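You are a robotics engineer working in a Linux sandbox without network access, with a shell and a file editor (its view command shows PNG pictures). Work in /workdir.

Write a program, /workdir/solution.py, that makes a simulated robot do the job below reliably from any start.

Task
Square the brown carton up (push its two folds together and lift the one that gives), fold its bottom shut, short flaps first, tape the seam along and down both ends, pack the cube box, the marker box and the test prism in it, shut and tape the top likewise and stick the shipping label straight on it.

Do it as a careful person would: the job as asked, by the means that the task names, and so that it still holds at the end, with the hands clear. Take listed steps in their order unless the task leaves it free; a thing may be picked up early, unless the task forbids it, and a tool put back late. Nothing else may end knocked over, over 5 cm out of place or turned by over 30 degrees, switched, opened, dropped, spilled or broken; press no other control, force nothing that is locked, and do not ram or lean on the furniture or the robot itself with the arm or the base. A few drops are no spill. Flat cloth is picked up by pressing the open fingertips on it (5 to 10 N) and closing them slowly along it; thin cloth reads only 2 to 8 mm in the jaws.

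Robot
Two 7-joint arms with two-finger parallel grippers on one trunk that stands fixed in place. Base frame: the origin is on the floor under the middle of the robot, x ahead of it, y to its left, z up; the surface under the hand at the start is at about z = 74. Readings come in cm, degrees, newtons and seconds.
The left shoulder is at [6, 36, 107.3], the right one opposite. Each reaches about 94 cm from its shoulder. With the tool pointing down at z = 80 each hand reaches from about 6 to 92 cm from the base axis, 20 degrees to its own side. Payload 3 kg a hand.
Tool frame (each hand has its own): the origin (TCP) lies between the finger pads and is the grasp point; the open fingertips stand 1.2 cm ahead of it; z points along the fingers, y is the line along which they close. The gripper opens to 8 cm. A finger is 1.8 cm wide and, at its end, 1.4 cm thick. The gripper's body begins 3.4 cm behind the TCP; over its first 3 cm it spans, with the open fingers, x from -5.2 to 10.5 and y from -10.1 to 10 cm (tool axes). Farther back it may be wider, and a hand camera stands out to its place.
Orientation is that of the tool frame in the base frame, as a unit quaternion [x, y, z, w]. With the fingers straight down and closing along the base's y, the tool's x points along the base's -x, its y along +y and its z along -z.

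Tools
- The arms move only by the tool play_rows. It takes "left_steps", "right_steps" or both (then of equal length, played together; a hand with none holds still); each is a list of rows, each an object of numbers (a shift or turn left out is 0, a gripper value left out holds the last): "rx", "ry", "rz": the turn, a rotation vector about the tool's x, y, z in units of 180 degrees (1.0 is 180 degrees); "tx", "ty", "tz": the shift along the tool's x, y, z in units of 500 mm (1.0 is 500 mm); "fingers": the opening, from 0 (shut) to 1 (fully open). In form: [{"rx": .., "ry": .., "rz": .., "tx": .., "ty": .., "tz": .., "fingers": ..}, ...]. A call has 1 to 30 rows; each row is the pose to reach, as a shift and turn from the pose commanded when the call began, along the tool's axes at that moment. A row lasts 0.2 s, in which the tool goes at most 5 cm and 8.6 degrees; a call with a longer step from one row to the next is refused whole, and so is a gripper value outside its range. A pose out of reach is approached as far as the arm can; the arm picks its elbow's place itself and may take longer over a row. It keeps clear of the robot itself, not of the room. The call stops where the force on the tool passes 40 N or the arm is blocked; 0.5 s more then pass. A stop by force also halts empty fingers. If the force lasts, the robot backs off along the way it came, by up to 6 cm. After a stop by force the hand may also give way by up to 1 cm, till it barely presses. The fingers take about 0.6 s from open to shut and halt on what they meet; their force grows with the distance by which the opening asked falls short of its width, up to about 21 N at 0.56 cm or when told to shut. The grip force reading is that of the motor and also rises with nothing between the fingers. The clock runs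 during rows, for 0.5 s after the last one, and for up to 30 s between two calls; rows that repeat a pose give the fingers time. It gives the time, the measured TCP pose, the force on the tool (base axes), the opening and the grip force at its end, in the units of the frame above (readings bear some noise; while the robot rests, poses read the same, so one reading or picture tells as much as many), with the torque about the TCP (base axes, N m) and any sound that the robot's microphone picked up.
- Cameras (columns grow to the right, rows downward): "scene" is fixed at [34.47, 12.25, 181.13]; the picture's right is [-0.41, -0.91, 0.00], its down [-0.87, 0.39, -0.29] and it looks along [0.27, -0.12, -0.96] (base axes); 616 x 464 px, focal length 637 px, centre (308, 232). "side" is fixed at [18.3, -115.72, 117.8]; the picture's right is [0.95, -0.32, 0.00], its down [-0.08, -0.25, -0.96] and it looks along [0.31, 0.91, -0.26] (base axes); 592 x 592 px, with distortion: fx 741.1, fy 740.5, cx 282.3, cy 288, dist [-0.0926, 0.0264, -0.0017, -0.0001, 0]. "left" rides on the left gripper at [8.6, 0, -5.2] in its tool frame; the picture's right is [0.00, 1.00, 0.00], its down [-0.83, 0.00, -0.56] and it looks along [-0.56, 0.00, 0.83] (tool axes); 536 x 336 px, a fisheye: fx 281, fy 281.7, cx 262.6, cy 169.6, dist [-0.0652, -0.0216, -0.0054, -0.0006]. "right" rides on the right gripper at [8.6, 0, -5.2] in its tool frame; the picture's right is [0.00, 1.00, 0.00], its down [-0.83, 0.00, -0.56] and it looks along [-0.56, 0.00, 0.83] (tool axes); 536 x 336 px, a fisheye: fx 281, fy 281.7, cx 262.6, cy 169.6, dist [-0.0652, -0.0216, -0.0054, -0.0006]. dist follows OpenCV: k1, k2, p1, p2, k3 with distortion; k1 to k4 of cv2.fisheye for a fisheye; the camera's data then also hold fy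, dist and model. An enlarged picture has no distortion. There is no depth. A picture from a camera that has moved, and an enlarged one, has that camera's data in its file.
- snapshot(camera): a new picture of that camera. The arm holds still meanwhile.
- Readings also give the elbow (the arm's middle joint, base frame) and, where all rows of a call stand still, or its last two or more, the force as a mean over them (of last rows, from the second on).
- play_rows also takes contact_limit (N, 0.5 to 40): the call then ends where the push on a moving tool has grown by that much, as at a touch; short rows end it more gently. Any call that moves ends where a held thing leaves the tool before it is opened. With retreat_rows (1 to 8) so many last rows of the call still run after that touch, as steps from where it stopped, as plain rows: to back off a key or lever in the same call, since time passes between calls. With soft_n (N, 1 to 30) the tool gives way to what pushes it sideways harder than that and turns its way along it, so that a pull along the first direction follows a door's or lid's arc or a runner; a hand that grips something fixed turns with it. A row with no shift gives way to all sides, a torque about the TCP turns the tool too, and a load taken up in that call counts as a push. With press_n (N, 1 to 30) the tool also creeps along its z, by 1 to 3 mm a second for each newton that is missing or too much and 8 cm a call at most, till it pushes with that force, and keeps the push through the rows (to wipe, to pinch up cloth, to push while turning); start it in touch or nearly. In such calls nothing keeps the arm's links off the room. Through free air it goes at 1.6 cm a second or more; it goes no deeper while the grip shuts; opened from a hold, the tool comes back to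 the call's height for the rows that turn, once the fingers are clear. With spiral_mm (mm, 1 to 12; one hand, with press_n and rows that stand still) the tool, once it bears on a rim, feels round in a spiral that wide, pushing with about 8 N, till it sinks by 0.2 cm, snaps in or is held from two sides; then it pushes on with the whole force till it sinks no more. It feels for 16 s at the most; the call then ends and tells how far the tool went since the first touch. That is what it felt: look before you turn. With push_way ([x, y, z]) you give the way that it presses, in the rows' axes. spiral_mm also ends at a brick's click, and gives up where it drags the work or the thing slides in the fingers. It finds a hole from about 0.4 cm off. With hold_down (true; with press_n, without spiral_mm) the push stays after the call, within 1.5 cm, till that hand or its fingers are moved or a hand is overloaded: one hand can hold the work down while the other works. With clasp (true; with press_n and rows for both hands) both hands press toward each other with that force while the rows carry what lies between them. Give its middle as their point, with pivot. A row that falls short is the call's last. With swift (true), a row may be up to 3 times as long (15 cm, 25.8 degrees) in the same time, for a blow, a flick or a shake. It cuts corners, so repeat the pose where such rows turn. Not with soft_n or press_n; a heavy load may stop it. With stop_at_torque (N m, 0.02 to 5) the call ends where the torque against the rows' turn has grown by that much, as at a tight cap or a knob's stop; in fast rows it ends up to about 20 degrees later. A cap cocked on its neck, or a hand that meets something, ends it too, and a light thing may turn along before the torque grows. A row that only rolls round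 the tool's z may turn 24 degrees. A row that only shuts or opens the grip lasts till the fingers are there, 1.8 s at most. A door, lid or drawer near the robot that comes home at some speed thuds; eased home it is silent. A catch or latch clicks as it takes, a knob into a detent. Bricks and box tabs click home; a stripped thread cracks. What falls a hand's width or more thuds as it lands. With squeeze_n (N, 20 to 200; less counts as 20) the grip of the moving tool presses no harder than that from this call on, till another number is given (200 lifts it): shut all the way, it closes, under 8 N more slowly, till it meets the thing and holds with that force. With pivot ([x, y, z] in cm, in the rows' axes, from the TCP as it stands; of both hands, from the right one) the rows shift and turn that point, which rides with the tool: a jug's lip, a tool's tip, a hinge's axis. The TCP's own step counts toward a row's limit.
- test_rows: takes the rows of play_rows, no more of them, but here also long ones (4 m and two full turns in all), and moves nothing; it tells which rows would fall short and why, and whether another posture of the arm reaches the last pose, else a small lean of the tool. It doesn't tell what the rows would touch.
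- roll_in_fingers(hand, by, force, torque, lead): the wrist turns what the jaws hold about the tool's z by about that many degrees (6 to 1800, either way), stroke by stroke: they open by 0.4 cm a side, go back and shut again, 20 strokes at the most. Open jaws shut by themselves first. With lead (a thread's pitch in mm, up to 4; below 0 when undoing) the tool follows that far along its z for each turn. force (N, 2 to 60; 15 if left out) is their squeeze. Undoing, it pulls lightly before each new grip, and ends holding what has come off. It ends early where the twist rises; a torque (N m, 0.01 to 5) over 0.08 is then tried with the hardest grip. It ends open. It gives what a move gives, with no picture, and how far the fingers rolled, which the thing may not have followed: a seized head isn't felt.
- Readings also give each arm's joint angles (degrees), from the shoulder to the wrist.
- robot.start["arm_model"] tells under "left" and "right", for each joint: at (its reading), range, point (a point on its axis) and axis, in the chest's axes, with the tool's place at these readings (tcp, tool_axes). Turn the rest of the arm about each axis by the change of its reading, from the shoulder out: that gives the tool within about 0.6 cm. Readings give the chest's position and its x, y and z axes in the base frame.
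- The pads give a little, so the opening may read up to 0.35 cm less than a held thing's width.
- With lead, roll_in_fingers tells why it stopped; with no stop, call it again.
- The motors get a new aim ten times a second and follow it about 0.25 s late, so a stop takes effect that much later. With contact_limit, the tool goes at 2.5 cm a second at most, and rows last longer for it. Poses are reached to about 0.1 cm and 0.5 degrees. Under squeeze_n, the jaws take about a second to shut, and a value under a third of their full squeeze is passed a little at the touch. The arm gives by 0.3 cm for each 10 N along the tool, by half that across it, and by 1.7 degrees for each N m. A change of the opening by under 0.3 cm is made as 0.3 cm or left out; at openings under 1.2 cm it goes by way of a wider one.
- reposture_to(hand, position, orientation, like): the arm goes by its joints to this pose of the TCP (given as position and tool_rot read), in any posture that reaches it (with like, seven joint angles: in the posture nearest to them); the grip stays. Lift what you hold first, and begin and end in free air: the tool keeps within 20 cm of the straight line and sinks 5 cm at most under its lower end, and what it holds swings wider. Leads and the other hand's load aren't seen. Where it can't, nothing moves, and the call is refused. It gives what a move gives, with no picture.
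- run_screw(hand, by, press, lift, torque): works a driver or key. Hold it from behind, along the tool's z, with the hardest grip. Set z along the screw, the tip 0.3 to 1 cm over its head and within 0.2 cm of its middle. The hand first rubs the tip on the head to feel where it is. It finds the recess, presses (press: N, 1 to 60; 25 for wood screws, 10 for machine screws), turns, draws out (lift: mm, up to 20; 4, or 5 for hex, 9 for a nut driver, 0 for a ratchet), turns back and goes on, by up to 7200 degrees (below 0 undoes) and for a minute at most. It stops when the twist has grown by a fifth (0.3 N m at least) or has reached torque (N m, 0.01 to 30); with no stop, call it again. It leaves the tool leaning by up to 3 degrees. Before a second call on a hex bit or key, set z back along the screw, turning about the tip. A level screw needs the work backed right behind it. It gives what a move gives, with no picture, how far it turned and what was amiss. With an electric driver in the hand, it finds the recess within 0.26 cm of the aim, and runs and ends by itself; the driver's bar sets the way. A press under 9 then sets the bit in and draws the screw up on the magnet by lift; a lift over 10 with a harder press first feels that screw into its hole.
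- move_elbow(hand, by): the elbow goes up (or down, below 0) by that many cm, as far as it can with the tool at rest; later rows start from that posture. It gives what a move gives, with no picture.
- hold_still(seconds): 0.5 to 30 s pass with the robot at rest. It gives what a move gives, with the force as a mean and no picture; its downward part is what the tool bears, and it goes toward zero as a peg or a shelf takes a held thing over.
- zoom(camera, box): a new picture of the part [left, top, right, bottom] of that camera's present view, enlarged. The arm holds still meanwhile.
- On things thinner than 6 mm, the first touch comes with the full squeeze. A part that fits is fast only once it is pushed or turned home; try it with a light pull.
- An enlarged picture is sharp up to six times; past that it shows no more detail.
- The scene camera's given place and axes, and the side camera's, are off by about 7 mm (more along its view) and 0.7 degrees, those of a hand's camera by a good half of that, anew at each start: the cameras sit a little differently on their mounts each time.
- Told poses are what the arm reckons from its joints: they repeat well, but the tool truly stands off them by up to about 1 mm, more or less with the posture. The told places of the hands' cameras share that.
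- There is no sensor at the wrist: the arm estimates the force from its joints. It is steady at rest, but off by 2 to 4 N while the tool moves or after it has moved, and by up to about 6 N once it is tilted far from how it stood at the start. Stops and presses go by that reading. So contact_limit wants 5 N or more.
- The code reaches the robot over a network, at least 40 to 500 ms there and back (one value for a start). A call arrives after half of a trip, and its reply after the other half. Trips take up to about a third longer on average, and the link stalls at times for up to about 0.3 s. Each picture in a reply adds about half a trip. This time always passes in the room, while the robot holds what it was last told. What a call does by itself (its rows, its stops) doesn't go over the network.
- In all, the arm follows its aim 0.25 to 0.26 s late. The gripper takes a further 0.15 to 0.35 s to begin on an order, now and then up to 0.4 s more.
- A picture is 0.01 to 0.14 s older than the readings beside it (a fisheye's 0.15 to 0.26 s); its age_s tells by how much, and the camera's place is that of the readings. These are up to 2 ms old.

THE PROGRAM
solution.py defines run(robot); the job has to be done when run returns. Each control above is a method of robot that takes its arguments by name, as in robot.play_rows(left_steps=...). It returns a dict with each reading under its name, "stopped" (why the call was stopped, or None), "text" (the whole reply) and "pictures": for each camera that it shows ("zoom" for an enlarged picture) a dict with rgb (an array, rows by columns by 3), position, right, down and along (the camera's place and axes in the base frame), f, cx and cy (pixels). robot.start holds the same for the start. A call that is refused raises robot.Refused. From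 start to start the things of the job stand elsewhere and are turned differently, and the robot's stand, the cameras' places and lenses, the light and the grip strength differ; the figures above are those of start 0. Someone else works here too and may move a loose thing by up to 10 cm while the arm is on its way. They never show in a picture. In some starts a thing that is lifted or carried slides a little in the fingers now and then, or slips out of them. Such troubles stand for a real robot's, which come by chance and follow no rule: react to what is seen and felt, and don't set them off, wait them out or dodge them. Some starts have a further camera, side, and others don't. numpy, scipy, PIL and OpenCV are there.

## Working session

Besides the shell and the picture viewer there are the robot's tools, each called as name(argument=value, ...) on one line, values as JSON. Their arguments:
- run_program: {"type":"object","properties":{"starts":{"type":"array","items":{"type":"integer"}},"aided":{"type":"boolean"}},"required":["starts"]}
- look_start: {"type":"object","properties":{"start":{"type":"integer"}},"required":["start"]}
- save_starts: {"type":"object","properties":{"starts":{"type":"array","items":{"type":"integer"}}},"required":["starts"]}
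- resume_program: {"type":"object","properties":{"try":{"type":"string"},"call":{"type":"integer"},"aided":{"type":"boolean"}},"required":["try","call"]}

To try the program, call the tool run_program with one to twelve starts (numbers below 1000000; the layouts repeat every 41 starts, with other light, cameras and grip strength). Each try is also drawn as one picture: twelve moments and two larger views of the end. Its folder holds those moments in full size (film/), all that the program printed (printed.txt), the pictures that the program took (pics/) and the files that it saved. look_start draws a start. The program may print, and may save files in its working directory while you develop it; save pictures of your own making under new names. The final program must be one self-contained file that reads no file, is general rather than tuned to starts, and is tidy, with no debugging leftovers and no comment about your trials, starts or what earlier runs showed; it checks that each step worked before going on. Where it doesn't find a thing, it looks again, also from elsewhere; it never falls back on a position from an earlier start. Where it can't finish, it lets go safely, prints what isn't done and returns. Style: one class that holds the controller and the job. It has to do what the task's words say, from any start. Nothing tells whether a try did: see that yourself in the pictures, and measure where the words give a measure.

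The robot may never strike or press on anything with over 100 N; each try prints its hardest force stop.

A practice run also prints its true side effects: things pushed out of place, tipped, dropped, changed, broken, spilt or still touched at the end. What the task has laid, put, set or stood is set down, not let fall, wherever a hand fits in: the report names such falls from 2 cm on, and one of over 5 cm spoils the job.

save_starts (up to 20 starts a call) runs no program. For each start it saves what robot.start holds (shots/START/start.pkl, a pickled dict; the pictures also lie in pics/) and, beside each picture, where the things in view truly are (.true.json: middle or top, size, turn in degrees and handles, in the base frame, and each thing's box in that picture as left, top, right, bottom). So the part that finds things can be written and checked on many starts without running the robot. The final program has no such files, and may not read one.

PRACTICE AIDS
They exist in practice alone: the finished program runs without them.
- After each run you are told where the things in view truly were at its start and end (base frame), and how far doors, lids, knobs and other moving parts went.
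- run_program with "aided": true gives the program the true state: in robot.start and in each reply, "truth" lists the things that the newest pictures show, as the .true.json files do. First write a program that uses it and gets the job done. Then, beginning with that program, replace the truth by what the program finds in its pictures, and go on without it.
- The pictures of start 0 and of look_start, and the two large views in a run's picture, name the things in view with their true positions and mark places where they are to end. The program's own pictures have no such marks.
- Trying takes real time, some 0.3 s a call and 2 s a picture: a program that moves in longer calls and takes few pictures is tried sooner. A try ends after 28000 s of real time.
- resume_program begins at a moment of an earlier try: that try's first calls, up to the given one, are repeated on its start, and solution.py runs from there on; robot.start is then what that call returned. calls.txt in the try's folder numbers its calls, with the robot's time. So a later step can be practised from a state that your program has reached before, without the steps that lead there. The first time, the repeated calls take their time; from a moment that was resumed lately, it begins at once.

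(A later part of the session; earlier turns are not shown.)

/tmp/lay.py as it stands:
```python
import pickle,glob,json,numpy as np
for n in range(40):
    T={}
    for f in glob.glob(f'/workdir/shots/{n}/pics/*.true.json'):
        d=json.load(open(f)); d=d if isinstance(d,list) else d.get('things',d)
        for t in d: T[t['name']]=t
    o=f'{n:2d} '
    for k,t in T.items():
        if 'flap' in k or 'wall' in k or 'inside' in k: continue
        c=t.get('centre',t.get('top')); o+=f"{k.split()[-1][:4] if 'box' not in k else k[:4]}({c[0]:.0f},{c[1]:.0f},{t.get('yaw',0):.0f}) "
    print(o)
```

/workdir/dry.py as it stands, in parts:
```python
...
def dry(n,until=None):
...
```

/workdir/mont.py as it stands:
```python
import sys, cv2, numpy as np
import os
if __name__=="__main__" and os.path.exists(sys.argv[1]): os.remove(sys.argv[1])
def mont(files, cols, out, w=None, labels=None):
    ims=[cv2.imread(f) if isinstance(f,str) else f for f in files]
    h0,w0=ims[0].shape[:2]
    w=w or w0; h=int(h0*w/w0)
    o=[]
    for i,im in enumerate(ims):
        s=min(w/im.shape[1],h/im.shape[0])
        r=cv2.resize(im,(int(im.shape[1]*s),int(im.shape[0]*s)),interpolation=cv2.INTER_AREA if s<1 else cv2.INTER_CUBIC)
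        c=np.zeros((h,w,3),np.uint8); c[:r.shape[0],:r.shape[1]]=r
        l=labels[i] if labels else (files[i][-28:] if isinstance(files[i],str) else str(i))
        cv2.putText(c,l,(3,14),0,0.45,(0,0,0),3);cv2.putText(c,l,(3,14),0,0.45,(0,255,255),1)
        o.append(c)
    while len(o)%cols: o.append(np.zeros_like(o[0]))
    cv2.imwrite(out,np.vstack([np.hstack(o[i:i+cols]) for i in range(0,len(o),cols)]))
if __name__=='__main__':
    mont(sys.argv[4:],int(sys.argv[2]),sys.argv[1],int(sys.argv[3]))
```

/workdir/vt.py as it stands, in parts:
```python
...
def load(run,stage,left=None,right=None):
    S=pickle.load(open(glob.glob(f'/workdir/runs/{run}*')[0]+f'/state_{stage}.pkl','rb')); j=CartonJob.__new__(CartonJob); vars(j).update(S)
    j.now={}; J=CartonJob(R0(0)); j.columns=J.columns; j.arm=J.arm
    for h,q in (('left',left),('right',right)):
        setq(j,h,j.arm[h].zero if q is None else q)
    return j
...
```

run_program(starts=[2,4,8,16], aided=true)

```text
start 2: the program ran to its end; ended at 442 s after 202 calls; force stops 0; side effects: none; picture: runs/066_start2/film.png
truly, at the start (base frame, cm): brown carton middle [50.3, -9.2, 74.2], turned -108.0 degrees; cube box middle [36.7, 33.3, 75.5], turned 165.0 degrees; brown carton inside top [46.1, -7.8, 82.3], turned -108.0 degrees; marker box middle [45.9, 14.4, 75.7], turned 22.0 degrees; test prism middle [33.2, 14.3, 75.8], turned -94.0 degrees; shipping label middle [58.0, 20.0, 81.5], turned -90.0 degrees; brown carton left wall middle [51.3, -6.4, 74.8], turned to 2.0 degrees (shut 90.0, open 0.0); brown carton left top flap middle [59.6, -9.1, 74.8], turned to 0.0 degrees (shut 90.0, open 0.0); brown carton front top flap middle [59.0, -12.1, 74.2], turned to 0.0 degrees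 (shut 90.0, open 0.0); label feeder middle [60.6, 20.0, 77.7], turned -90.0 degrees; brown carton back wall middle [45.3, -24.4, 75.1], turned to 178.0 degrees (shut 90.0, open 0.0); brown carton back top flap middle [54.0, -27.3, 75.1], turned to 0.0 degrees (shut 90.0, open 0.0); brown carton left bottom flap middle [43.0, -3.6, 74.8], turned to 0.0 degrees (shut 90.0, open 0.0); brown carton front bottom flap middle [41.6, -6.4, 74.2], turned to 0.0 degrees (shut 90.0, open 0.0); brown carton right wall middle [44.4, -27.3, 74.5], turned to 2.0 degrees (shut 90.0, open 0.0); brown carton back bottom flap middle [36.6, -21.6, 75.1], turned to 0.0 degrees (shut 90.0, open 0.0)
truly, at the end (base frame, cm): brown carton middle [41.7, -15.4, 87.1], turned -65.0 degrees; cube box middle [36.7, 33.3, 75.5], turned 165.0 degrees; brown carton inside top [49.1, -12.0, 91.6], turned -65.0 degrees; marker box middle [45.9, 14.4, 75.7], turned 22.0 degrees; test prism middle [33.2, 14.3, 75.8], turned -94.0 degrees; shipping label middle [58.0, 20.0, 81.5], turned -90.0 degrees; brown carton left bottom flap middle [46.2, -5.8, 91.9], turned to 88.7 degrees (shut 90.0, open 0.0); brown carton front bottom flap middle [44.6, -14.1, 94.8], turned to 50.4 degrees (shut 90.0, open 0.0); brown carton left wall middle [44.6, -2.1, 87.1], turned to 88.0 degrees (shut 90.0, open 0.0); brown carton right bottom flap middle [52.4, -18.7, 91.9], turned to 88.9 degrees (shut 90.0, open 0.0); brown carton back bottom flap middle [54.0, -10.4, 94.8], turned to 50.3 degrees (shut 90.0, open 0.0); brown carton right wall middle [53.9, -22.4, 87.1], turned to 88.0 degrees (shut 90.0, open 0.0); brown carton left top flap middle [44.6, -2.1, 78.4], turned to -0.0 degrees (shut 90.0, open 0.0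); brown carton back wall middle [56.8, -9.1, 87.1], turned to 92.0 degrees (shut 90.0, open 0.0); brown carton front top flap middle [41.8, -15.4, 78.0], turned to 1.3 degrees (shut 90.0, open 0.0); brown carton right top flap middle [53.9, -22.5, 78.4], turned to -0.7 degrees (shut 90.0, open 0.0)
truly, parts that move: brown carton left wall turns from 90 (shut) to 0 (open) degrees: 2 at the start, 2 to 135 on the way, 88 at the end; brown carton left top flap turns from 90 (shut) to 0 (open) degrees: 0 at the start, 0 to 0 on the way, -0 at the end; brown carton front top flap turns from 90 (shut) to 0 (open) degrees: 0 at the start, -0.3 to 2 on the way, 1.3 at the end; brown carton back wall turns from 90 (shut) to 0 (open) degrees: 178 at the start, 45 to 178 on the way, 92 at the end; brown carton back top flap turns from 90 (shut) to 0 (open) degrees: 0 at the start, 0 to 1.7 on the way, 0.8 at the end; brown carton left bottom flap turns from 90 (shut) to 0 (open) degrees: 0 at the start, 0 to 146.4 on the way, 88.7 at the end; brown carton front bottom flap turns from 90 (shut) to 0 (open) degrees: 0 at the start, -90.5 to 90.3 on the way, 50.4 at the end; brown carton right wall turns from 90 (shut) to 0 (open) degrees: 2 at the start, 2 to 135 on the way, 88 at the end
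tab 24 47 -76 leaf [ 71.7 -17.2] cam [-0.1  0.1 -0.3  0.1 -0.3 -0.4] [ 0.3 -0.2 -0.  -0.3 -0.2 -0.1] carton:[-0.1 -0.1]-0 pe gun:[ 0.5 -0. ]1  label:[-0.1 -0. ]-0 er box:[-0.1 -0. ]-0  prism:[-0.1  0.1]0 be box:[-0.1  0.4]1
gun lay_tape handle [-0.3 -0.   0. ] centre [9.1 1.7 0.1]
!! 182 the tape gun slipped out of the hand: stopped in row 7 (right hand): the held thing left the tool; the commanded pose is now the measured one
STOPPED 182 in lay_tape: the tape gun slipped out of the hand
FAILED in tape call 200: the tape gun is not to be seen
done: survey 11, room 45, square 64, stand 94, splay 106, short 138, long 152

start 4: the program ran to its end; ended at 977 s after 333 calls; force stops 0; side effects: none; picture: runs/066_start4/film.png
truly, at the start (base frame, cm): brown carton middle [57.4, -10.2, 74.2], turned -95.0 degrees; cube box middle [47.9, 9.3, 75.5], turned -156.0 degrees; brown carton inside top [53.0, -9.8, 82.3], turned -95.0 degrees; marker box middle [66.4, 10.6, 75.7], turned -156.0 degrees; test prism middle [50.7, 27.1, 75.8], turned 147.0 degrees; shipping label middle [72.4, 24.2, 81.5], turned -97.0 degrees; brown carton back top flap middle [65.0, -27.0, 75.1], turned to 0.0 degrees (shut 90.0, open 0.0); brown carton back wall middle [55.9, -26.1, 75.1], turned to 178.0 degrees (shut 90.0, open 0.0); brown carton right wall middle [55.7, -29.2, 74.5], turned to 2.0 degrees (shut 90.0, open 0.0); label feeder middle [75.0, 23.9, 77.7], turned -97.0 degrees; brown carton front top flap middle [66.5, -11.1, 74.2], turned to 0.0 degrees (shut 90.0, open 0.0); brown carton left top flap middle [66.4, -8.0, 74.8], turned to 0.0 degrees (shut 90.0, open 0.0); brown carton back bottom flap middle [46.8, -25.3, 75.1], turned to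 0.0 degrees (shut 90.0, open 0.0); brown carton left wall middle [57.7, -7.2, 74.8], turned to 2.0 degrees (shut 90.0, open 0.0); red tape gun middle [59.5, -43.4, 76.9], turned -18.0 degrees; brown carton right bottom flap middle [46.9, -28.3, 74.5], turned to -0.0 degrees (shut 90.0, open 0.0)
truly, at the end (base frame, cm): brown carton middle [49.0, -16.6, 87.1], turned -66.0 degrees; cube box middle [47.9, 9.3, 75.5], turned -156.0 degrees; brown carton inside top [56.4, -13.2, 91.6], turned -66.0 degrees; marker box middle [66.4, 10.6, 75.7], turned -156.0 degrees; test prism middle [50.7, 27.1, 75.8], turned 147.0 degrees; shipping label middle [72.4, 24.2, 81.5], turned -97.0 degrees; brown carton left bottom flap middle [53.5, -6.9, 91.8], turned to 90.0 degrees (shut 90.0, open 0.0); brown carton right bottom flap middle [59.5, -19.8, 91.8], turned to 90.0 degrees (shut 90.0, open 0.0); brown carton front bottom flap middle [52.7, -14.9, 92.2], turned to 90.2 degrees (shut 90.0, open 0.0); brown carton back bottom flap middle [60.3, -11.8, 92.2], turned to 90.2 degrees (shut 90.0, open 0.0); brown carton left wall middle [51.9, -3.2, 87.1], turned to 88.8 degrees (shut 90.0, open 0.0); brown carton right wall middle [61.1, -23.5, 87.1], turned to 88.8 degrees (shut 90.0, open 0.0); brown carton back wall middle [64.0, -10.1, 87.1], turned to 91.2 degrees (shut 90.0, open 0.0); brown carton left top flap middle [51.9, -3.2, 78.4], turned to -0.0 degrees (shut 90.0, open 0.0); brown carton right top flap middle [61.1, -23.6, 78.4], turned to 0.1 degrees (shut 90.0, open 0.0); brown carton front top flap middle [49.0, -16.6, 78.0], turned to 0.5 degrees (shut 90.0, open 0.0)
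truly, parts that move: brown carton back top flap turns from 90 (shut) to 0 (open) degrees: 0 at the start, 0 to 2 on the way, 1.6 at the end; brown carton back wall turns from 90 (shut) to 0 (open) degrees: 178 at the start, 45 to 178 on the way, 91.2 at the end; brown carton right wall turns from 90 (shut) to 0 (open) degrees: 2 at the start, 2 to 135 on the way, 88.8 at the end; brown carton front top flap turns from 90 (shut) to 0 (open) degrees: 0 at the start, -0.2 to 3.1 on the way, 0.5 at the end; brown carton left top flap turns from 90 (shut) to 0 (open) degrees: 0 at the start, 0 to 0 on the way, -0 at the end; brown carton back bottom flap turns from 90 (shut) to 0 (open) degrees: 0 at the start, -89.9 to 90.3 on the way, 90.2 at the end; brown carton left wall turns from 90 (shut) to 0 (open) degrees: 2 at the start, 2 to 135 on the way, 88.8 at the end; brown carton right bottom flap turns from 90 (shut) to 0 (open) degrees: -0 at the start, -0.2 to 146.6 on the way, 90 at the end
tab 39 47 -77 leaf [ 85.  -22.9] cam [-0.6 -0.2  0.4  0.2 -0.2 -0.3] [ 0.1 -0.3 -0.2 -0.3  0.1 -0.5] carton:[ 0.  -0.2]-1 pe gun:[ 0.3 -0.2]-1  label:[-0.1 -0. ]0 er box:[ 0.  -0.1]-1  prism:[-0.   0.1]0 be box:[-0.  -0.2]0
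gun lay_tape handle [-0.7 -0.  -0.7] centre [ 8.7  1.6 -0.3]
gun after handle [-0.7 -0.  -0.6] centre [ 8.7  1.7 -0.3]
bare 1
gun lay_tape handle [-0.3 -0.1  0.1] centre [9.  1.5 0.1]
gun after handle [-0.3 -0.1  0. ] centre [9.1 1.6 0.1]
bare 1
gun lay_tape handle [-0.1 -0.   0. ] centre [9.2 1.6 0. ]
gun after handle [-0.2 -0.   0.1] centre [9.1 1.6 0.1]
bare 1
FAILED in tape call 330: the tape does not cover the seam and its ends
done: survey 11, room 39, square 57, stand 86, splay 98, short 129, long 142

start 8: the program ran to its end; ended at 641 s after 282 calls; force stops 1, the hardest at 42 N; side effects: none; picture: runs/066_start8/film.png
truly, at the start (base frame, cm): brown carton middle [65.5, -2.5, 74.2], turned -79.0 degrees; cube box middle [48.7, 12.9, 75.5], turned 38.0 degrees; brown carton inside top [61.1, -3.3, 82.3], turned -79.0 degrees; marker box middle [63.4, 21.2, 75.7], turned 15.0 degrees; test prism middle [52.7, 30.3, 75.8], turned -159.0 degrees; shipping label middle [75.9, 18.3, 81.5], turned -78.0 degrees; brown carton back wall middle [68.4, -18.2, 75.1], turned to 178.0 degrees (shut 90.0, open 0.0); brown carton back bottom flap middle [59.5, -19.9, 75.1], turned to 0.0 degrees (shut 90.0, open 0.0); brown carton right wall middle [69.0, -21.2, 74.5], turned to 2.0 degrees (shut 90.0, open 0.0); brown carton right bottom flap middle [60.4, -22.8, 74.5], turned to -0.0 degrees (shut 90.0, open 0.0); brown carton back top flap middle [77.4, -16.5, 75.1], turned to 0.0 degrees (shut 90.0, open 0.0); brown carton front bottom flap middle [56.5, -4.2, 74.2], turned to 0.0 degrees (shut 90.0, open 0.0); brown carton left wall middle [64.9, 0.4, 74.8], turned to 2.0 degrees (shut 90.0, open 0.0); brown carton left bottom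 flap middle [56.4, -1.2, 74.8], turned to 0.0 degrees (shut 90.0, open 0.0); brown carton right top flap middle [77.6, -19.6, 74.5], turned to -0.0 degrees (shut 90.0, open 0.0); brown carton front top flap middle [74.5, -0.8, 74.2], turned to 0.0 degrees (shut 90.0, open 0.0)
truly, at the end (base frame, cm): brown carton middle [46.0, -14.7, 87.1], turned -66.0 degrees; cube box middle [48.7, 12.9, 75.5], turned 38.0 degrees; brown carton inside top [53.5, -11.4, 91.6], turned -66.0 degrees; marker box middle [63.4, 21.2, 75.7], turned 15.0 degrees; test prism middle [52.7, 30.3, 75.8], turned -159.0 degrees; shipping label middle [75.9, 18.3, 81.5], turned -78.0 degrees; brown carton left bottom flap middle [50.6, -5.2, 91.8], turned to 89.9 degrees (shut 90.0, open 0.0); brown carton left wall middle [49.1, -1.5, 87.1], turned to 87.6 degrees (shut 90.0, open 0.0); brown carton front bottom flap middle [49.7, -13.1, 92.2], turned to 90.2 degrees (shut 90.0, open 0.0); brown carton right bottom flap middle [56.6, -18.2, 91.8], turned to 89.9 degrees (shut 90.0, open 0.0); brown carton back bottom flap middle [57.5, -10.3, 92.2], turned to 90.2 degrees (shut 90.0, open 0.0); brown carton right wall middle [58.1, -21.9, 87.1], turned to 87.6 degrees (shut 90.0, open 0.0); brown carton left top flap middle [49.1, -1.5, 78.4], turned to 0.0 degrees (shut 90.0, open 0.0); brown carton back wall middle [61.2, -8.7, 87.1], turned to 92.4 degrees (shut 90.0, open 0.0); brown carton front top flap middle [46.0, -14.7, 78.0], turned to 0.5 degrees (shut 90.0, open 0.0); brown carton right top flap middle [58.1, -22.0, 78.4], turned to 0.1 degrees (shut 90.0, open 0.0)
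truly, parts that move: brown carton back wall turns from 90 (shut) to 0 (open) degrees: 178 at the start, 45 to 178 on the way, 92.4 at the end; brown carton back bottom flap turns from 90 (shut) to 0 (open) degrees: 0 at the start, -89.5 to 90.3 on the way, 90.2 at the end; brown carton right wall turns from 90 (shut) to 0 (open) degrees: 2 at the start, 2 to 135 on the way, 87.6 at the end; brown carton right bottom flap turns from 90 (shut) to 0 (open) degrees: -0 at the start, -0 to 146 on the way, 89.9 at the end; brown carton back top flap turns from 90 (shut) to 0 (open) degrees: 0 at the start, 0 to 2.1 on the way, 1.2 at the end; brown carton front bottom flap turns from 90 (shut) to 0 (open) degrees: 0 at the start, -90.4 to 90.3 on the way, 90.2 at the end; brown carton left wall turns from 90 (shut) to 0 (open) degrees: 2 at the start, 2 to 135 on the way, 87.6 at the end; brown carton left bottom flap turns from 90 (shut) to 0 (open) degrees: 0 at the start, 0 to 147.5 on the way, 89.9 at the end
tab 38 47 -77 leaf [ 88.9 -16.8] cam [-0.1  0.4  0.3 -0.  -0.1  0.4] [-0.5  0.1  0.3 -0.1  0.   0.4] carton:[-0.1 -0.2]-1 pe gun:-  label:[-0.3 -0.2]1 er box:[0.1 0. ]-1  prism:[-0.1  0.1]-1 be box:[-0.  -0.1]-0
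! 51 stopped in row 23 (right hand): the force on the tool passed its limit at 42 N (the readin 
STOPPED 51 in open_walls: a move was stopped (stopped in row 23 (right hand): the force on the tool passed its limit at 42 N (the readings are from after the stop); the command
gun lay_tape handle [-0.6 -0.  -0. ] centre [ 8.7  1.7 -0. ]
gun after handle [-0.5  0.  -0.1] centre [ 8.8  1.7 -0. ]
bare 1
!! 248 the tape gun slipped out of the hand: stopped (right hand): the held thing left the tool; the commanded pose is now the measured one
STOPPED 248 in lay_tape: the tape gun slipped out of the hand
bare 1
FAILED in tape call 282: the tape gun is not to be seen
done: survey 11, room 42, square 81, stand 112, splay 124, short 154, long 167

start 16: the program ran to its end; ended at 1354 s after 578 calls; force stops 0; side effects: none; picture: runs/066_start16/film.png
truly, at the start (base frame, cm): brown carton middle [62.8, -3.2, 74.2], turned -100.0 degrees; cube box middle [57.3, 21.1, 75.5], turned -118.0 degrees; brown carton inside top [58.4, -2.4, 82.3], turned -100.0 degrees; marker box middle [61.1, 40.5, 75.7], turned 80.0 degrees; test prism middle [47.8, 35.0, 75.8], turned 128.0 degrees; shipping label middle [71.7, 22.3, 81.5], turned -104.0 degrees; brown carton front bottom flap middle [53.8, -1.6, 74.2], turned to 0.0 degrees (shut 90.0, open 0.0); brown carton back bottom flap middle [51.1, -17.4, 75.1], turned to 0.0 degrees (shut 90.0, open 0.0); brown carton left bottom flap middle [54.7, 1.3, 74.8], turned to 0.0 degrees (shut 90.0, open 0.0); brown carton right bottom flap middle [51.0, -20.4, 74.5], turned to -0.0 degrees (shut 90.0, open 0.0); brown carton back wall middle [60.1, -19.0, 75.1], turned to 178.0 degrees (shut 90.0, open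 0.0); brown carton left wall middle [63.3, -0.2, 74.8], turned to 2.0 degrees (shut 90.0, open 0.0); brown carton right wall middle [59.6, -21.9, 74.5], turned to 2.0 degrees (shut 90.0, open 0.0); brown carton left top flap middle [72.0, -1.7, 74.8], turned to 0.0 degrees (shut 90.0, open 0.0); brown carton front top flap middle [71.8, -4.7, 74.2], turned to 0.0 degrees (shut 90.0, open 0.0); brown carton back top flap middle [69.1, -20.5, 75.1], turned to 0.0 degrees (shut 90.0, open 0.0)
truly, at the end (base frame, cm): brown carton middle [59.6, -12.4, 79.3], turned -73.0 degrees; cube box middle [48.7, -7.3, 76.2], turned 19.0 degrees; brown carton inside top [51.8, -14.8, 74.8], turned -73.0 degrees; marker box middle [51.2, -15.1, 76.2], turned 8.0 degrees; test prism middle [51.3, -14.5, 79.7], turned 99.0 degrees; shipping label middle [55.4, -13.2, 84.5], turned -163.0 degrees; brown carton right top flap middle [53.9, -21.8, 83.9], turned to 89.9 degrees (shut 90.0, open 0.0); brown carton back top flap middle [48.0, -16.4, 84.3], turned to 89.9 degrees (shut 90.0, open 0.0); brown carton left top flap middle [49.9, -8.2, 83.9], turned to 89.9 degrees (shut 90.0, open 0.0); brown carton left wall middle [48.5, -4.3, 79.2], turned to 88.4 degrees (shut 90.0, open 0.0); brown carton right wall middle [55.2, -25.7, 79.2], turned to 88.4 degrees (shut 90.0, open 0.0); brown carton back wall middle [44.1, -17.6, 79.2], turned to 91.6 degrees (shut 90.0, open 0.0); brown carton front top flap middle [55.7, -13.6, 84.3], turned to 90.2 degrees (shut 90.0, open 0.0)
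truly, parts that move: brown carton front bottom flap turns from 90 (shut) to 0 (open) degrees: 0 at the start, -90.1 to 90.3 on the way, 90 at the end; brown carton back bottom flap turns from 90 (shut) to 0 (open) degrees: 0 at the start, -89.4 to 90.3 on the way, 89.9 at the end; brown carton left bottom flap turns from 90 (shut) to 0 (open) degrees: 0 at the start, 0 to 147.1 on the way, 89.7 at the end; brown carton right bottom flap turns from 90 (shut) to 0 (open) degrees: -0 at the start, -0.1 to 145.5 on the way, 89.7 at the end; brown carton back wall turns from 90 (shut) to 0 (open) degrees: 178 at the start, 45 to 178 on the way, 91.6 at the end; brown carton left wall turns from 90 (shut) to 0 (open) degrees: 2 at the start, 2 to 135 on the way, 88.4 at the end; brown carton right wall turns from 90 (shut) to 0 (open) degrees: 2 at the start, 2 to 135 on the way, 88.4 at the end; brown carton left top flap turns from 90 (shut) to 0 (open) degrees: 0 at the start, 0 to 139.2 on the way, 89.9 at the end
tab 39 52 -72 leaf [ 80.7 -12. ] cam [ 0.2 -0.   0.6 -0.2  0.2  0.1] [ 0.1 -0.1  0.  -0.4 -0.3  0.2] carton:[0.  0.1]0 pe gun:-  label:[-0.2  0. ]0 er box:[-0.   0.1]-3  prism:[0.2 0.1]1 be box:[ 0.5 -0.2]-1
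gun lay_tape handle [-0.5  0.1 -0.1] centre [ 8.9  1.8 -0. ]
gun after handle [-0.4  0.  -0. ] centre [ 8.9  1.8 -0. ]
bare 1
gun lay_tape handle [-0.5 -0.  -0.1] centre [8.9 1.7 0. ]
gun after handle [-0.5  0.1 -0.1] centre [ 8.9  1.7 -0. ]
bare 0
item cube box [57.4 20.9] y62 s0.93 true ([57.3, 21.1, 75.5], -118.0)
held cube box [-0.1 -0.   0.9] y37.0 t0
in carton True cube[-8.3 -0.6  2.2] y-87 t0 mark[-29.7  45.    1.7] y-59 t0 test[-36.2  32.2   1.8] y-11 t0
item marker box [60.9 40.6] y80 s0.93 true ([61.1, 40.5, 75.7], 80.0)
held marker box [-0.2  0.   0.9] y37.0 t0
in carton True cube[-8.2 -0.6  2.2] y-88 t0 mark[ 0.2 -0.8  2.4] y78 t0 test[-36.5  32.1   1.8] y-11 t0
item test prism [47.8 35.2] y37 s0.91 true ([47.8, 35.0, 75.8], 128.0)
held test prism [-0.   0.   0.2] y127.0 t0
in carton True cube[-8.2 -0.7  2.2] y-88 t0 mark[ 0.2 -0.8  2.4] y78 t0 test[ 0.5 -0.9  5.9] y-12 t0
gun lay_tape handle [-0.5 -0.  -0.1] centre [ 8.9  1.7 -0.1]
gun after handle [-0.5  0.  -0.1] centre [ 8.8  1.7 -0. ]
bare 0
held label [0.1 0.9 4.7] y-163.0 t55
skew -0.4 true [-0.5  3.9 10.5] 0
done: survey 11, room 40, square 58, stand 76, splay 88, short 119, long 132, tape 263, turn 297, pack 389, short2 420, long2 449, tape2 525, label 563, tidy 578
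```

```bash
cd /workdir; cat v/d0.txt v/d1.txt | sort -n | cut -c1-420
```

```text
0 xe 39.333333333333336 st [ 54.33 -13.  ] legs 148 cpu 28 
1 xe 52.333333333333336 st [ 62.83 -13.  ] legs 121 cpu 24 tape:lay_tape cost 60 | pack:stow_item cost 1915 | pack:FAIL the arms have no posture for the next move in pack>pack_item>pack_item>attempt | tape2:lay_tape cost 59 | label:take_label left ball23 test prism -1
2 xe 30.666666666666657 st [ 50.17 -13.  ] legs 157 cpu 35 turn:clasp cost 32
3 xe 44.33333333333333 st [ 57.83 -13.  ] legs 15 cpu 3 stand:FAIL an arm finds no clear way in <lambda>>stand_up>attempt>pinch_and_stand
4 xe 38.66666666666666 st [ 53.67 -13.  ] legs 148 cpu 32 tape:lay_tape cost 23
5 xe 39.0 st [ 54. -13.] legs 150 cpu 33 square:open_walls left ball24 feeder -1 | tape:lay_tape cost 24 | pack:take_item left ball20 feeder -1 | pack:grip left ball20 feeder -1 | pack:withdraw left ball20 feeder -1 | tape2:play left ball20 feeder -0
6 xe 49.0 st [ 61. -13.] legs 125 cpu 36 tape:lay_tape cost 62 | tape:FAIL the arms have no posture for the next move in tape>attempt>lay_tape>prepare | tape2:lay_tape cost 48
7 xe 49.33333333333333 st [ 61.33 -13.  ] legs 141 cpu 39 tape:lay_tape cost 53 | tape2:lay_tape cost 51
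8 xe 38.33333333333333 st [ 53.33 -13.  ] legs 145 cpu 25 tape:lay_tape cost 22
9 xe 39.666666666666664 st [ 54.67 -13.  ] legs 149 cpu 39 
10 xe 44.0 st [ 57.5 -13. ] legs 148 cpu 28 tape:lay_tape cost 42 | pack:withdraw left ball31 feeder -1 | tape2:lay_tape cost 30
11 xe 40.666666666666664 st [ 54.17 -13.  ] legs 153 cpu 31 tape:lay_tape cost 23 | pack:take_item left ball28 feeder -1 | pack:grip left ball23 feeder -0 | pack:withdraw left ball29 feeder -2
12 xe 48.333333333333336 st [ 60.33 -13.  ] legs 14 cpu 4 stand:FAIL an arm finds no clear way in <lambda>>stand_up>attempt>pinch_and_stand
13 xe 43.666666666666664 st [ 57.17 -13.  ] legs 151 cpu 27 tape:lay_tape cost 45 | pack:withdraw left ball31 feeder -1 | tape2:lay_tape cost 29
14 xe 49.0 st [ 61. -13.] legs 14 cpu 4 stand:FAIL an arm finds no clear way in <lambda>>stand_up>attempt>pinch_and_stand
15 xe 38.666666666666664 st [ 53.67 -13.  ] legs 140 cpu 26 tape:lay_tape cost 23 | pack:take_item left ball23 feeder -0 | pack:grip left ball23 feeder -0 | pack:withdraw left ball23 feeder -0
16 xe 39.333333333333336 st [ 54.33 -13.  ] legs 149 cpu 29 
17 xe 49.0 st [ 61. -13.] legs 15 cpu 4 stand:FAIL an arm finds no clear way in <lambda>>stand_up>attempt>pinch_and_stand
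18 xe 39.333333333333336 st [ 54.33 -13.  ] legs 146 cpu 24 tape:lay_tape cost 27 | pack:take_item left ball20 feeder -3 | pack:grip left ball20 feeder -3 | pack:withdraw left ball20 feeder -3
19 xe 38.99999999999999 st [ 54. -13.] legs 150 cpu 25 pack:take_item left ball28 feeder -2 | pack:take_item left ball23 feeder -3 | pack:grip left ball23 feeder -3 | pack:withdraw left ball23 feeder -3
20 xe 39.00000000000001 st [ 54. -13.] legs 152 cpu 36 pack:take_item left ball23 feeder -1 | pack:grip left ball23 feeder -1 | pack:withdraw left ball23 feeder -1
21 xe 39.333333333333336 st [ 54.33 -13.  ] legs 15 cpu 5 stand:FAIL an arm finds no clear way in <lambda>>stand_up>attempt>pinch_and_stand
22 xe 44.0 st [ 57.5 -15. ] legs 149 cpu 32 tape:lay_tape cost 44 | tape2:lay_tape cost 34 | label:look_at_feeder cost 10000 | label:FAIL the arms have no posture for the next move in put_label_on>attempt>take_label>look_at_feeder
23 xe 39.333333333333336 st [ 54.33 -13.  ] legs 150 cpu 33 tape:lay_tape cost 25
24 xe 37.66666666666667 st [ 54.17 -13.  ] legs 144 cpu 30 square:open_walls left ball28 marker box -0 | tape:lay_tape cost 26
25 xe 48.666666666666664 st [ 60.67 -13.  ] legs 145 cpu 33 tape:lay_tape cost 35 | tape2:lay_tape cost 43
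26 xe 46.0 st [ 59.5 -13. ] legs 150 cpu 25 tape:lay_tape cost 33 | tape2:lay_tape cost 31
27 xe 44.0 st [ 57.5 -13. ] legs 153 cpu 24 tape:lay_tape cost 41 | tape2:lay_tape cost 30
28 xe 38.666666666666664 st [ 53.67 -13.  ] legs 148 cpu 28 tape:lay_tape cost 23
29 xe 43.33333333333333 st [ 56.83 -13.  ] legs 16 cpu 4 stand:FAIL an arm finds no clear way in <lambda>>stand_up>attempt>pinch_and_stand
30 xe 44.333333333333336 st [ 57.83 -17.  ] legs 6 cpu 1 room:drag_flat cost 10001 | room:FAIL the arms have no posture for the next move in make_room>attempt>drag_flat>prepare
31 xe 39.33333333333334 st [ 54.33 -13.  ] legs 28 cpu 5 stand:FAIL an arm finds no clear way in <lambda>>stand_up>attempt>pinch_and_stand
32 xe 50.00000000000001 st [ 62. -13.] legs 104 cpu 26 tape:lay_tape cost 62 | tape:FAIL the arms have no posture for the next move in tape>attempt>lay_tape>prepare | pack:take_item left ball28 feeder -2 | pack:take_item left ball23 feeder -2 | pack:grip left ball23 feeder -2 | pack:withdraw left ball23 feeder -2 | pack:stow_item cost 173 | pack:FAIL the arms have no posture for the next move in pack>pack_item>pack_i
33 xe 38.666666666666664 st [ 53.67 -13.  ] legs 149 cpu 24 tape:lay_tape cost 23
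34 xe 31.666666666666668 st [ 51.17 -13.  ] legs 154 cpu 34 turn:clasp cost 26
35 xe 45.0 st [ 58.5 -13. ] legs 12 cpu 3 stand:FAIL an arm finds no clear way in <lambda>>stand_up>attempt>pinch_and_stand
36 xe 36.99999999999999 st [ 53.5 -13. ] legs 148 cpu 35 pack:take_item left ball23 feeder -0 | pack:grip left ball23 feeder -0 | pack:withdraw left ball23 feeder -0
37 xe 40.333333333333336 st [ 55.33 -13.  ] legs 156 cpu 23 tape:lay_tape cost 23
38 xe 43.0 st [ 56.5 -13. ] legs 16 cpu 5 stand:FAIL an arm finds no clear way in <lambda>>stand_up>attempt>pinch_and_stand
39 xe 35.99999999999999 st [ 54. -13.] legs 145 cpu 33 tape:lay_tape cost 24 | tape2:play left ball20 feeder -1
```

```bash
cd /workdir
grep -n -B12 -A4 "^## !!" runs/066_start2/log.txt | cut -c1-250; grep -n -B8 -A4 "^## !!" runs/066_start8/log.txt | cut -c1-250; ls runs/066_start2/film runs/066_start8/film
```

```text
193-173 repo t398 l[ 45.5  -4.  103.7] F[-1.2  1.   0.8] g8.00 q[  7   3  38 122   0  51 -20] r[ 52.8 -68.9 112.8] F[ 1.4 -0.1 -5.5] g2.18 q[ 48 -69 -82 132 -16  29 -60]
194-174 repo t401 l[ 45.5  -3.9 103.7] F[-1.9 -0.4  0.7] g8.00 q[  7   2  38 122   0  51 -20] r[ 60.4 -55.8 120.6] F[ 1.8  0.  -3.7] g2.18 q[ 57 -52 -76 133 -70  11  12]
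195-## REFUSED reposture_to right [  66.  -36.  -71.  133. -125.   -7.   84.]: it found no way there; nothing moved
196-## REFUSED reposture_to right [  77.  -44. -103.   98. -106.  -17.   43.]: it found no way there; nothing moved
197-175 repo t403 l[ 45.6  -3.7 103.7] F[1.4 1.9 0.3] g8.00 q[  7   2  38 122   0  51 -20] r[ 50.8 -39.4 119.3] F[ 1.9  2.4 -4.5] g2.18 q[ 38 -46 -61 154 -81 -11  33]
198-176 repo t404 l[ 45.5  -3.9 103.7] F[-2.  -2.1 -0.6] g8.00 q[  7   2  38 122   0  51 -20] r[ 48.1 -43.3 121.4] F[ 0.8  1.7 -5.2] g2.18 q[  43  -65  -68  151 -111   -4   62]
199-177 repo t406 l[ 45.5  -3.9 103.7] F[ 0.4 -1.3 -0.6] g8.00 q[  7   3  38 122   0  51 -20] r[ 57.9 -31.6 117. ] F[ 3.3  0.8 -5.2] g2.18 q[  66  -36  -70  134 -124   -6   84]
200-## hover lay_tape est [ 49.4 -12.3] y-65 | C[41.8, -15.6, 87.1] y-65 t90 I[49.2, -12.2, 91.6] w[88.1] b43,88,44,88 t1,-,-,-0 
201-## gun lay_tape handle [-0.3 -0.   0. ] centre [9.1 1.7 0.1]
202-## costs [16]
203-180 play t410 l[45.5 -3.9 94.4] F[ 1.8  0.7 10.4] g4.91 q[ 10  12  36 127  -9  39 -14] r[ 57.9 -31.6 116.9] F[ 2.4  0.7 -4.3] g2.18 q[  66  -36  -71  134 -124   -6   84]
204-181 play t412 l[45.5 -3.9 93.6] F[-0.4  3.1 16.2] g4.85 q[ 10  13  35 127 -10  38 -13] r[ 57.9 -31.6 116.9] F[ 2.3  0.7 -4.5] g2.18 q[  66  -36  -71  134 -124   -6   84]
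205:## !! 182 the tape gun slipped out of the hand: stopped in row 7 (right hand): the held thing left the tool; the commanded pose is now the measured one
206-## STOPPED 182 in lay_tape: the tape gun slipped out of the hand
207-183 play t416 l[45.5 -3.9 93.9] F[0.4 2.4 9. ] g4.94 q[ 10  13  36 127 -10  38 -14] r[ 59.6 -35.5 108.5] F[2.3 0.7 0. ] g2.50 q[  82  -52  -94  132 -125   -8   81]
208-184 play t418 l[ 45.4  -3.7 100.8] F[ 1.  -0.7  1.8] g5.00 q[  8   5  38 125  -2  47 -19] r[ 59.7 -35.5 108.5] F[2.1 0.3 0. ] g2.50 q[  82  -52  -94  132 -125   -8   81]
209-185 repo t420 l[ 35.4  10.  115. ] F[ 0.5 -0.9 -0.2] g5.00 q[ 29 -36  10 142   9  66 -25] r[ 59.7 -35.6 108.5] F[ 1.6  0.6 -0.5] g2.50 q[  82  -52  -94  131 -125   -8   81]
271-241 play t571 l[ 47.5  -0.1 109.6] F[1.1 0.9 0.8] g7.99 q[ 32  -3   8 120   3  59 -26] r[ 60.2 -68.   77.2] F[ 0.2 -2.2  1.3] g2.18 q[  98  -57 -135  113  -74   17 -167]
272-242 play t578 l[ 47.5  -0.1 109.6] F[0.6 1.1 0.9] g7.99 q[ 32  -3   8 120   3  59 -26] r[ 76.  -48.2  91.9] F[ 0.5 -2.2 -4.7] g2.18 q[ 125  -59 -124   80  -17   65  -93]
273-243 play t584 l[ 47.5  -0.1 109.6] F[-0.6  2.2  0.6] g7.99 q[ 32  -3   8 120   3  59 -26] r[ 65.6 -51.3 112.7] F[ 2.6 -4.2 -5.4] g2.18 q[ 73 -49 -82 134  15   3 -70]
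274-## plan ['left', 'right'] 18.8 [array([  9,   7,  34, 118,  -3,  52, -21]), array([-102,   32,  101,  124, -135,   -9,   97])]
275-244 repo t587 l[ 49.1  -3.5 103.7] F[-0.4  2.   2.2] g7.99 q[  9   7  34 118  -2  52 -21] r[ 65.7 -51.3 112.8] F[ 2.9 -3.8 -4.8] g2.18 q[ 73 -49 -82 134  15   3 -70]
276-245 repo t588 l[ 49.1  -3.5 103.7] F[-0.9  1.7  1.7] g7.99 q[  9   7  34 118  -2  52 -21] r[ 62.5 -51.9 130.1] F[ 0.9 -4.7 -4.6] g2.18 q[ 51 -39 -59 133  -4   2 -49]
277-246 repo t590 l[ 49.1  -3.5 103.7] F[-1.6  1.   0.6] g7.99 q[  9   7  34 118  -2  52 -21] r[ 61.7 -45.  136.5] F[ 0.9 -5.4 -4.6] g2.18 q[ 29 -28 -37 132 -24   0 -28]
278-247 repo t592 l[ 49.1  -3.5 103.7] F[-0.8  1.   0.9] g7.99 q[  9   7  34 118  -2  52 -21] r[ 67.3 -32.8 120.8] F[ 1.6 -3.4 -4.2] g2.18 q[-15  -8  10 129 -62  -3  15]
279:## !! 248 the tape gun slipped out of the hand: stopped (right hand): the held thing left the tool; the commanded pose is now the measured one
280-## costs [19]
281-## STOPPED 248 in lay_tape: the tape gun slipped out of the hand
282-249 play t596 l[ 49.1  -3.5 103.7] F[-1.1  2.9  1.8] g7.99 q[  9   7  34 118  -2  52 -21] r[ 67.5 -30.7 112.3] F[ 1.6 -4.2 -0.4] g2.52 q[-27   0  22 124 -92  -6  49]
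283-250 repo t598 l[ 39.2  10.  115. ] F[-2.7  0.6 -1.1] g7.99 q[ 32 -29   5 138   6  64 -25] r[ 67.5 -30.7 112.3] F[ 1.9 -3.9  0.3] g2.52 q[-27   0  22 124 -92  -6  49]
runs/066_start2/film:
00_0s.png
01_17s.png
02_42s.png
03_61s.png
04_80s.png
05_137s.png
06_168s.png
07_211s.png
08_256s.png
09_305s.png
10_388s.png
11_442s.png

runs/066_start8/film:
00_0s.png
01_24s.png
02_48s.png
03_70s.png
04_98s.png
05_132s.png
06_195s.png
07_253s.png
08_323s.png
09_420s.png
10_533s.png
11_641s.png
```

View /workdir/runs/066_start2/film.png

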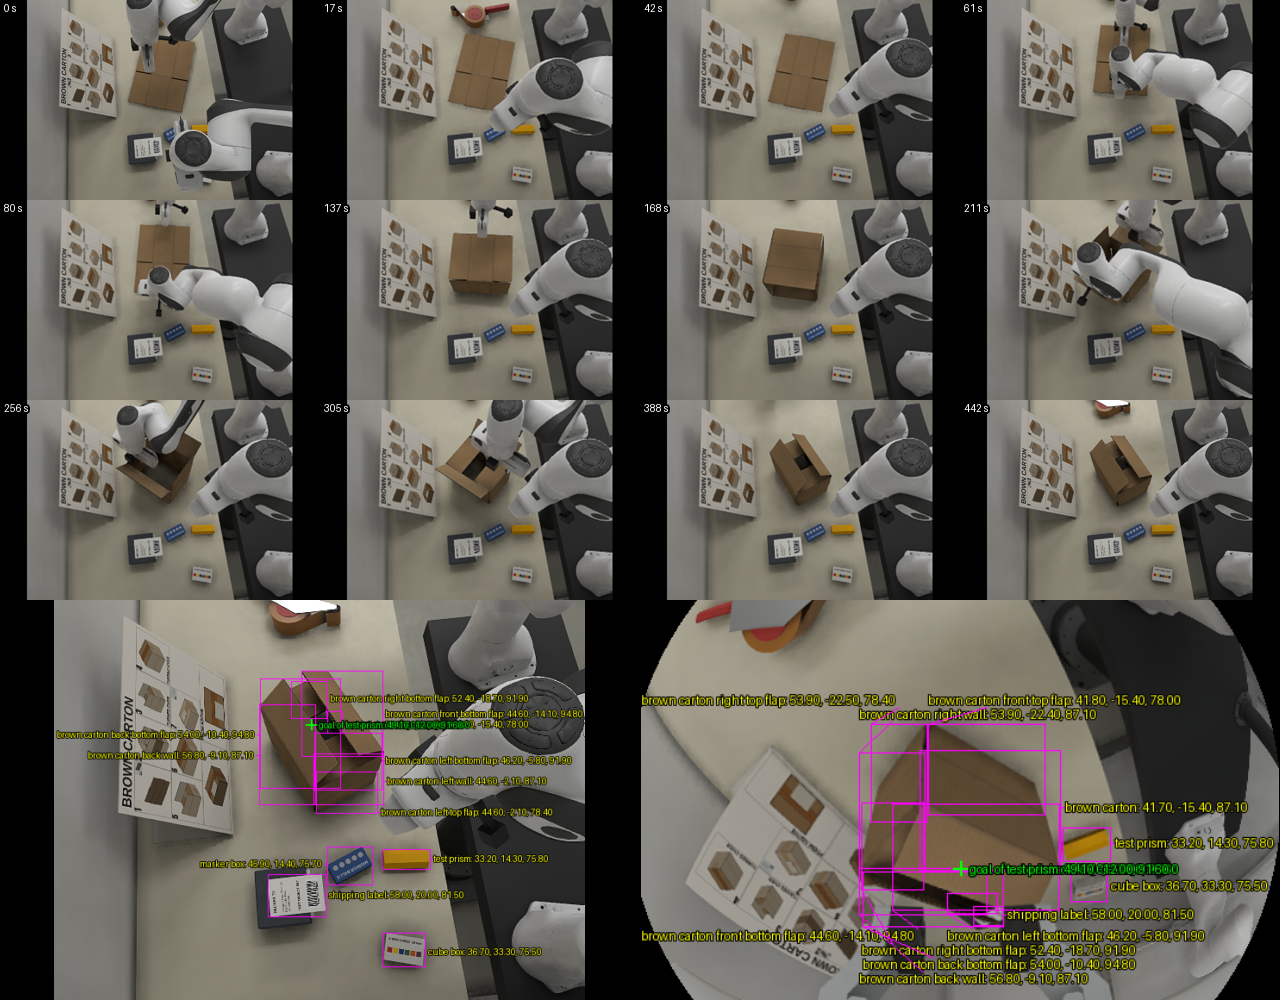

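```bash
cd /workdir; cat > t1.py <<'E'
from vt import *
ims=[]
for run,calls in (('066_start4',None),('066_start16',None)):
    V=pickle.load(open(f'runs/{run}/views.pkl','rb')); log=open(f'runs/{run}/log.txt').read().split('\n')
    ends=[]; last=0
    for l in log:
        if l and l[0].isdigit(): last=int(l.split()[0])
        if l.startswith('## bare'): ends.append((last,l))
    for last,l in ends[:3:2]+ends[1:2]*(run[-1]=='6'):
        vs=[v for v in V if v[0]<=last+1][-2:]
        for v in vs: ims.append(v[3]['rgb'][:,:,::-1])
V=pickle.load(open('runs/066_start8/views.pkl','rb'))
ims+= [V[-1][3]['rgb'][:,:,::-1]]
V=pickle.load(open('runs/066_start2/views.pkl','rb'))
ims+= [V[-1][3]['rgb'][:,:,::-1]]
mont(ims,3,'v/a.png',536)
E
python t1.py; grep -h "hover" runs/066_*/log.txt | awk '{print}' | cut -c1-150 | head -20
```

```text
## hover drag_flat est [62.9 -3.1] y-100 | I[58.4, -2.4, 82.3] w[2.0] b0,-0,0,0 t0,-0,0,0 
## hover open_walls est [62.9 -6.9] y-90 | C[62.8, -7.0, 74.2] y-90 t0 I[58.3, -7.0, 82.3] w[2.0] b-,0,0,0 t0,0,0,0 
## hover pinch_and_stand est [63.  -7.4] y-90 | C[63.0, -7.5, 74.2] y-90 t0 I[58.5, -7.5, 82.3] w[91.8] b0,0,0,-0 t0,0,0,-0 
## hover at_long_flaps est [ 53.3 -12.4] y-41 | C[47.7, -18.7, 87.1] y-40 t90 I[53.0, -12.4, 91.6] w[86.9] b0,0,-0,-0 t1,-,0,-0 
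## hover fold_short_flap est [ 53.6 -12.4] y-41 | C[47.9, -18.5, 87.1] y-41 t90 I[53.3, -12.3, 91.6] w[87.6] b-45,0,-45,-0 t1,0,1,-0 
## hover fold_short_flap est [ 54.4 -13.2] y-42 | C[48.8, -19.4, 87.1] y-42 t90 I[54.3, -13.3, 91.6] w[89.3] b-45,88,-45,-0 t1,-,1,-0 
## hover at_long_flaps est [ 53.6 -12.2] y-40 | C[48.1, -18.5, 87.1] y-40 t90 I[53.3, -12.2, 91.6] w[88.1] b-45,88,-45,89 t1,-,1,-0 
## hover swivel est [ 53.8 -11.7] y-42 | C[48.3, -18.0, 87.1] y-40 t90 I[53.6, -11.8, 91.6] w[88.4] b44,88,44,89 t-,0,2,-0 
## hover lay_tape est [ 53.3 -11.7] y-68 | C[45.6, -14.9, 87.1] y-67 t90 I[53.2, -11.7, 91.6] w[88.3] b44,88,43,88 t1,-,-,-0 
## hover lay_tape est [ 53.7 -11.8] y-65 | C[46.1, -15.1, 87.1] y-66 t90 I[53.6, -11.7, 91.6] w[88.3] b90,90,90,90 t1,-,-,-0 
## hover clasp est [ 54.3 -11.8] y-64 | C[46.8, -15.2, 87.1] y-64 t90 I[54.2, -11.7, 91.6] w[88.3] b90,90,90,90 t0,0,-,-0 
## hover pinch_and_stand est [ 54.2 -14.1] y-35 | C[53.7, -13.8, 90.5] y-35 t180 I[56.3, -10.2, 82.4] w[88.3] b90,90,-,90 t0,0,1,-0 
## hover at_long_flaps est [ 54.  -12.9] y-41 | C[59.0, -6.6, 79.2] y-40 t90 I[53.7, -12.8, 74.8] w[88.3] b90,-,90,90 t-2,0,1,-0 
## hover stow_item est [ 54.  -12.9] y-41 | C[59.1, -6.5, 79.2] y-40 t90 I[53.8, -12.8, 74.8] w[88.3] b90,90,90,- t-45,0,-45,-0 
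## hover stow_item est [ 54.2 -13. ] y-41 | C[59.3, -6.7, 79.2] y-40 t90 I[54.0, -13.0, 74.8] w[88.3] b90,-,90,90 t-45,-1,-45,-0 
## hover stow_item est [ 54.4 -13.2] y-41 | C[59.5, -6.9, 79.2] y-40 t90 I[54.2, -13.1, 74.8] w[88.3] b90,90,90,90 t-45,-2,-45,-0 
## hover fold_short_flap est [ 54.4 -13.2] y-41 | C[59.5, -6.9, 79.2] y-40 t90 I[54.2, -13.1, 74.8] w[88.3] b90,90,90,- t-45,-2,-45,-0 
## hover fold_short_flap est [ 55.6 -13.3] y-43 | C[61.0, -7.2, 79.2] y-42 t90 I[55.5, -13.3, 74.8] w[88.3] b90,-,90,90 t-44,88,-45,-0 
## hover at_long_flaps est [ 54.1 -13. ] y-44 | C[59.6, -7.0, 79.2] y-43 t90 I[54.0, -13.0, 74.8] w[88.3] b90,-,90,90 t-44,88,-45,84 
## hover at_long_flaps est [ 53.1 -14.3] y-45 | C[58.6, -8.5, 79.2] y-44 t90 I[52.9, -14.4, 74.8] w[88.4] b90,-,90,90 t33,88,46,88 
```

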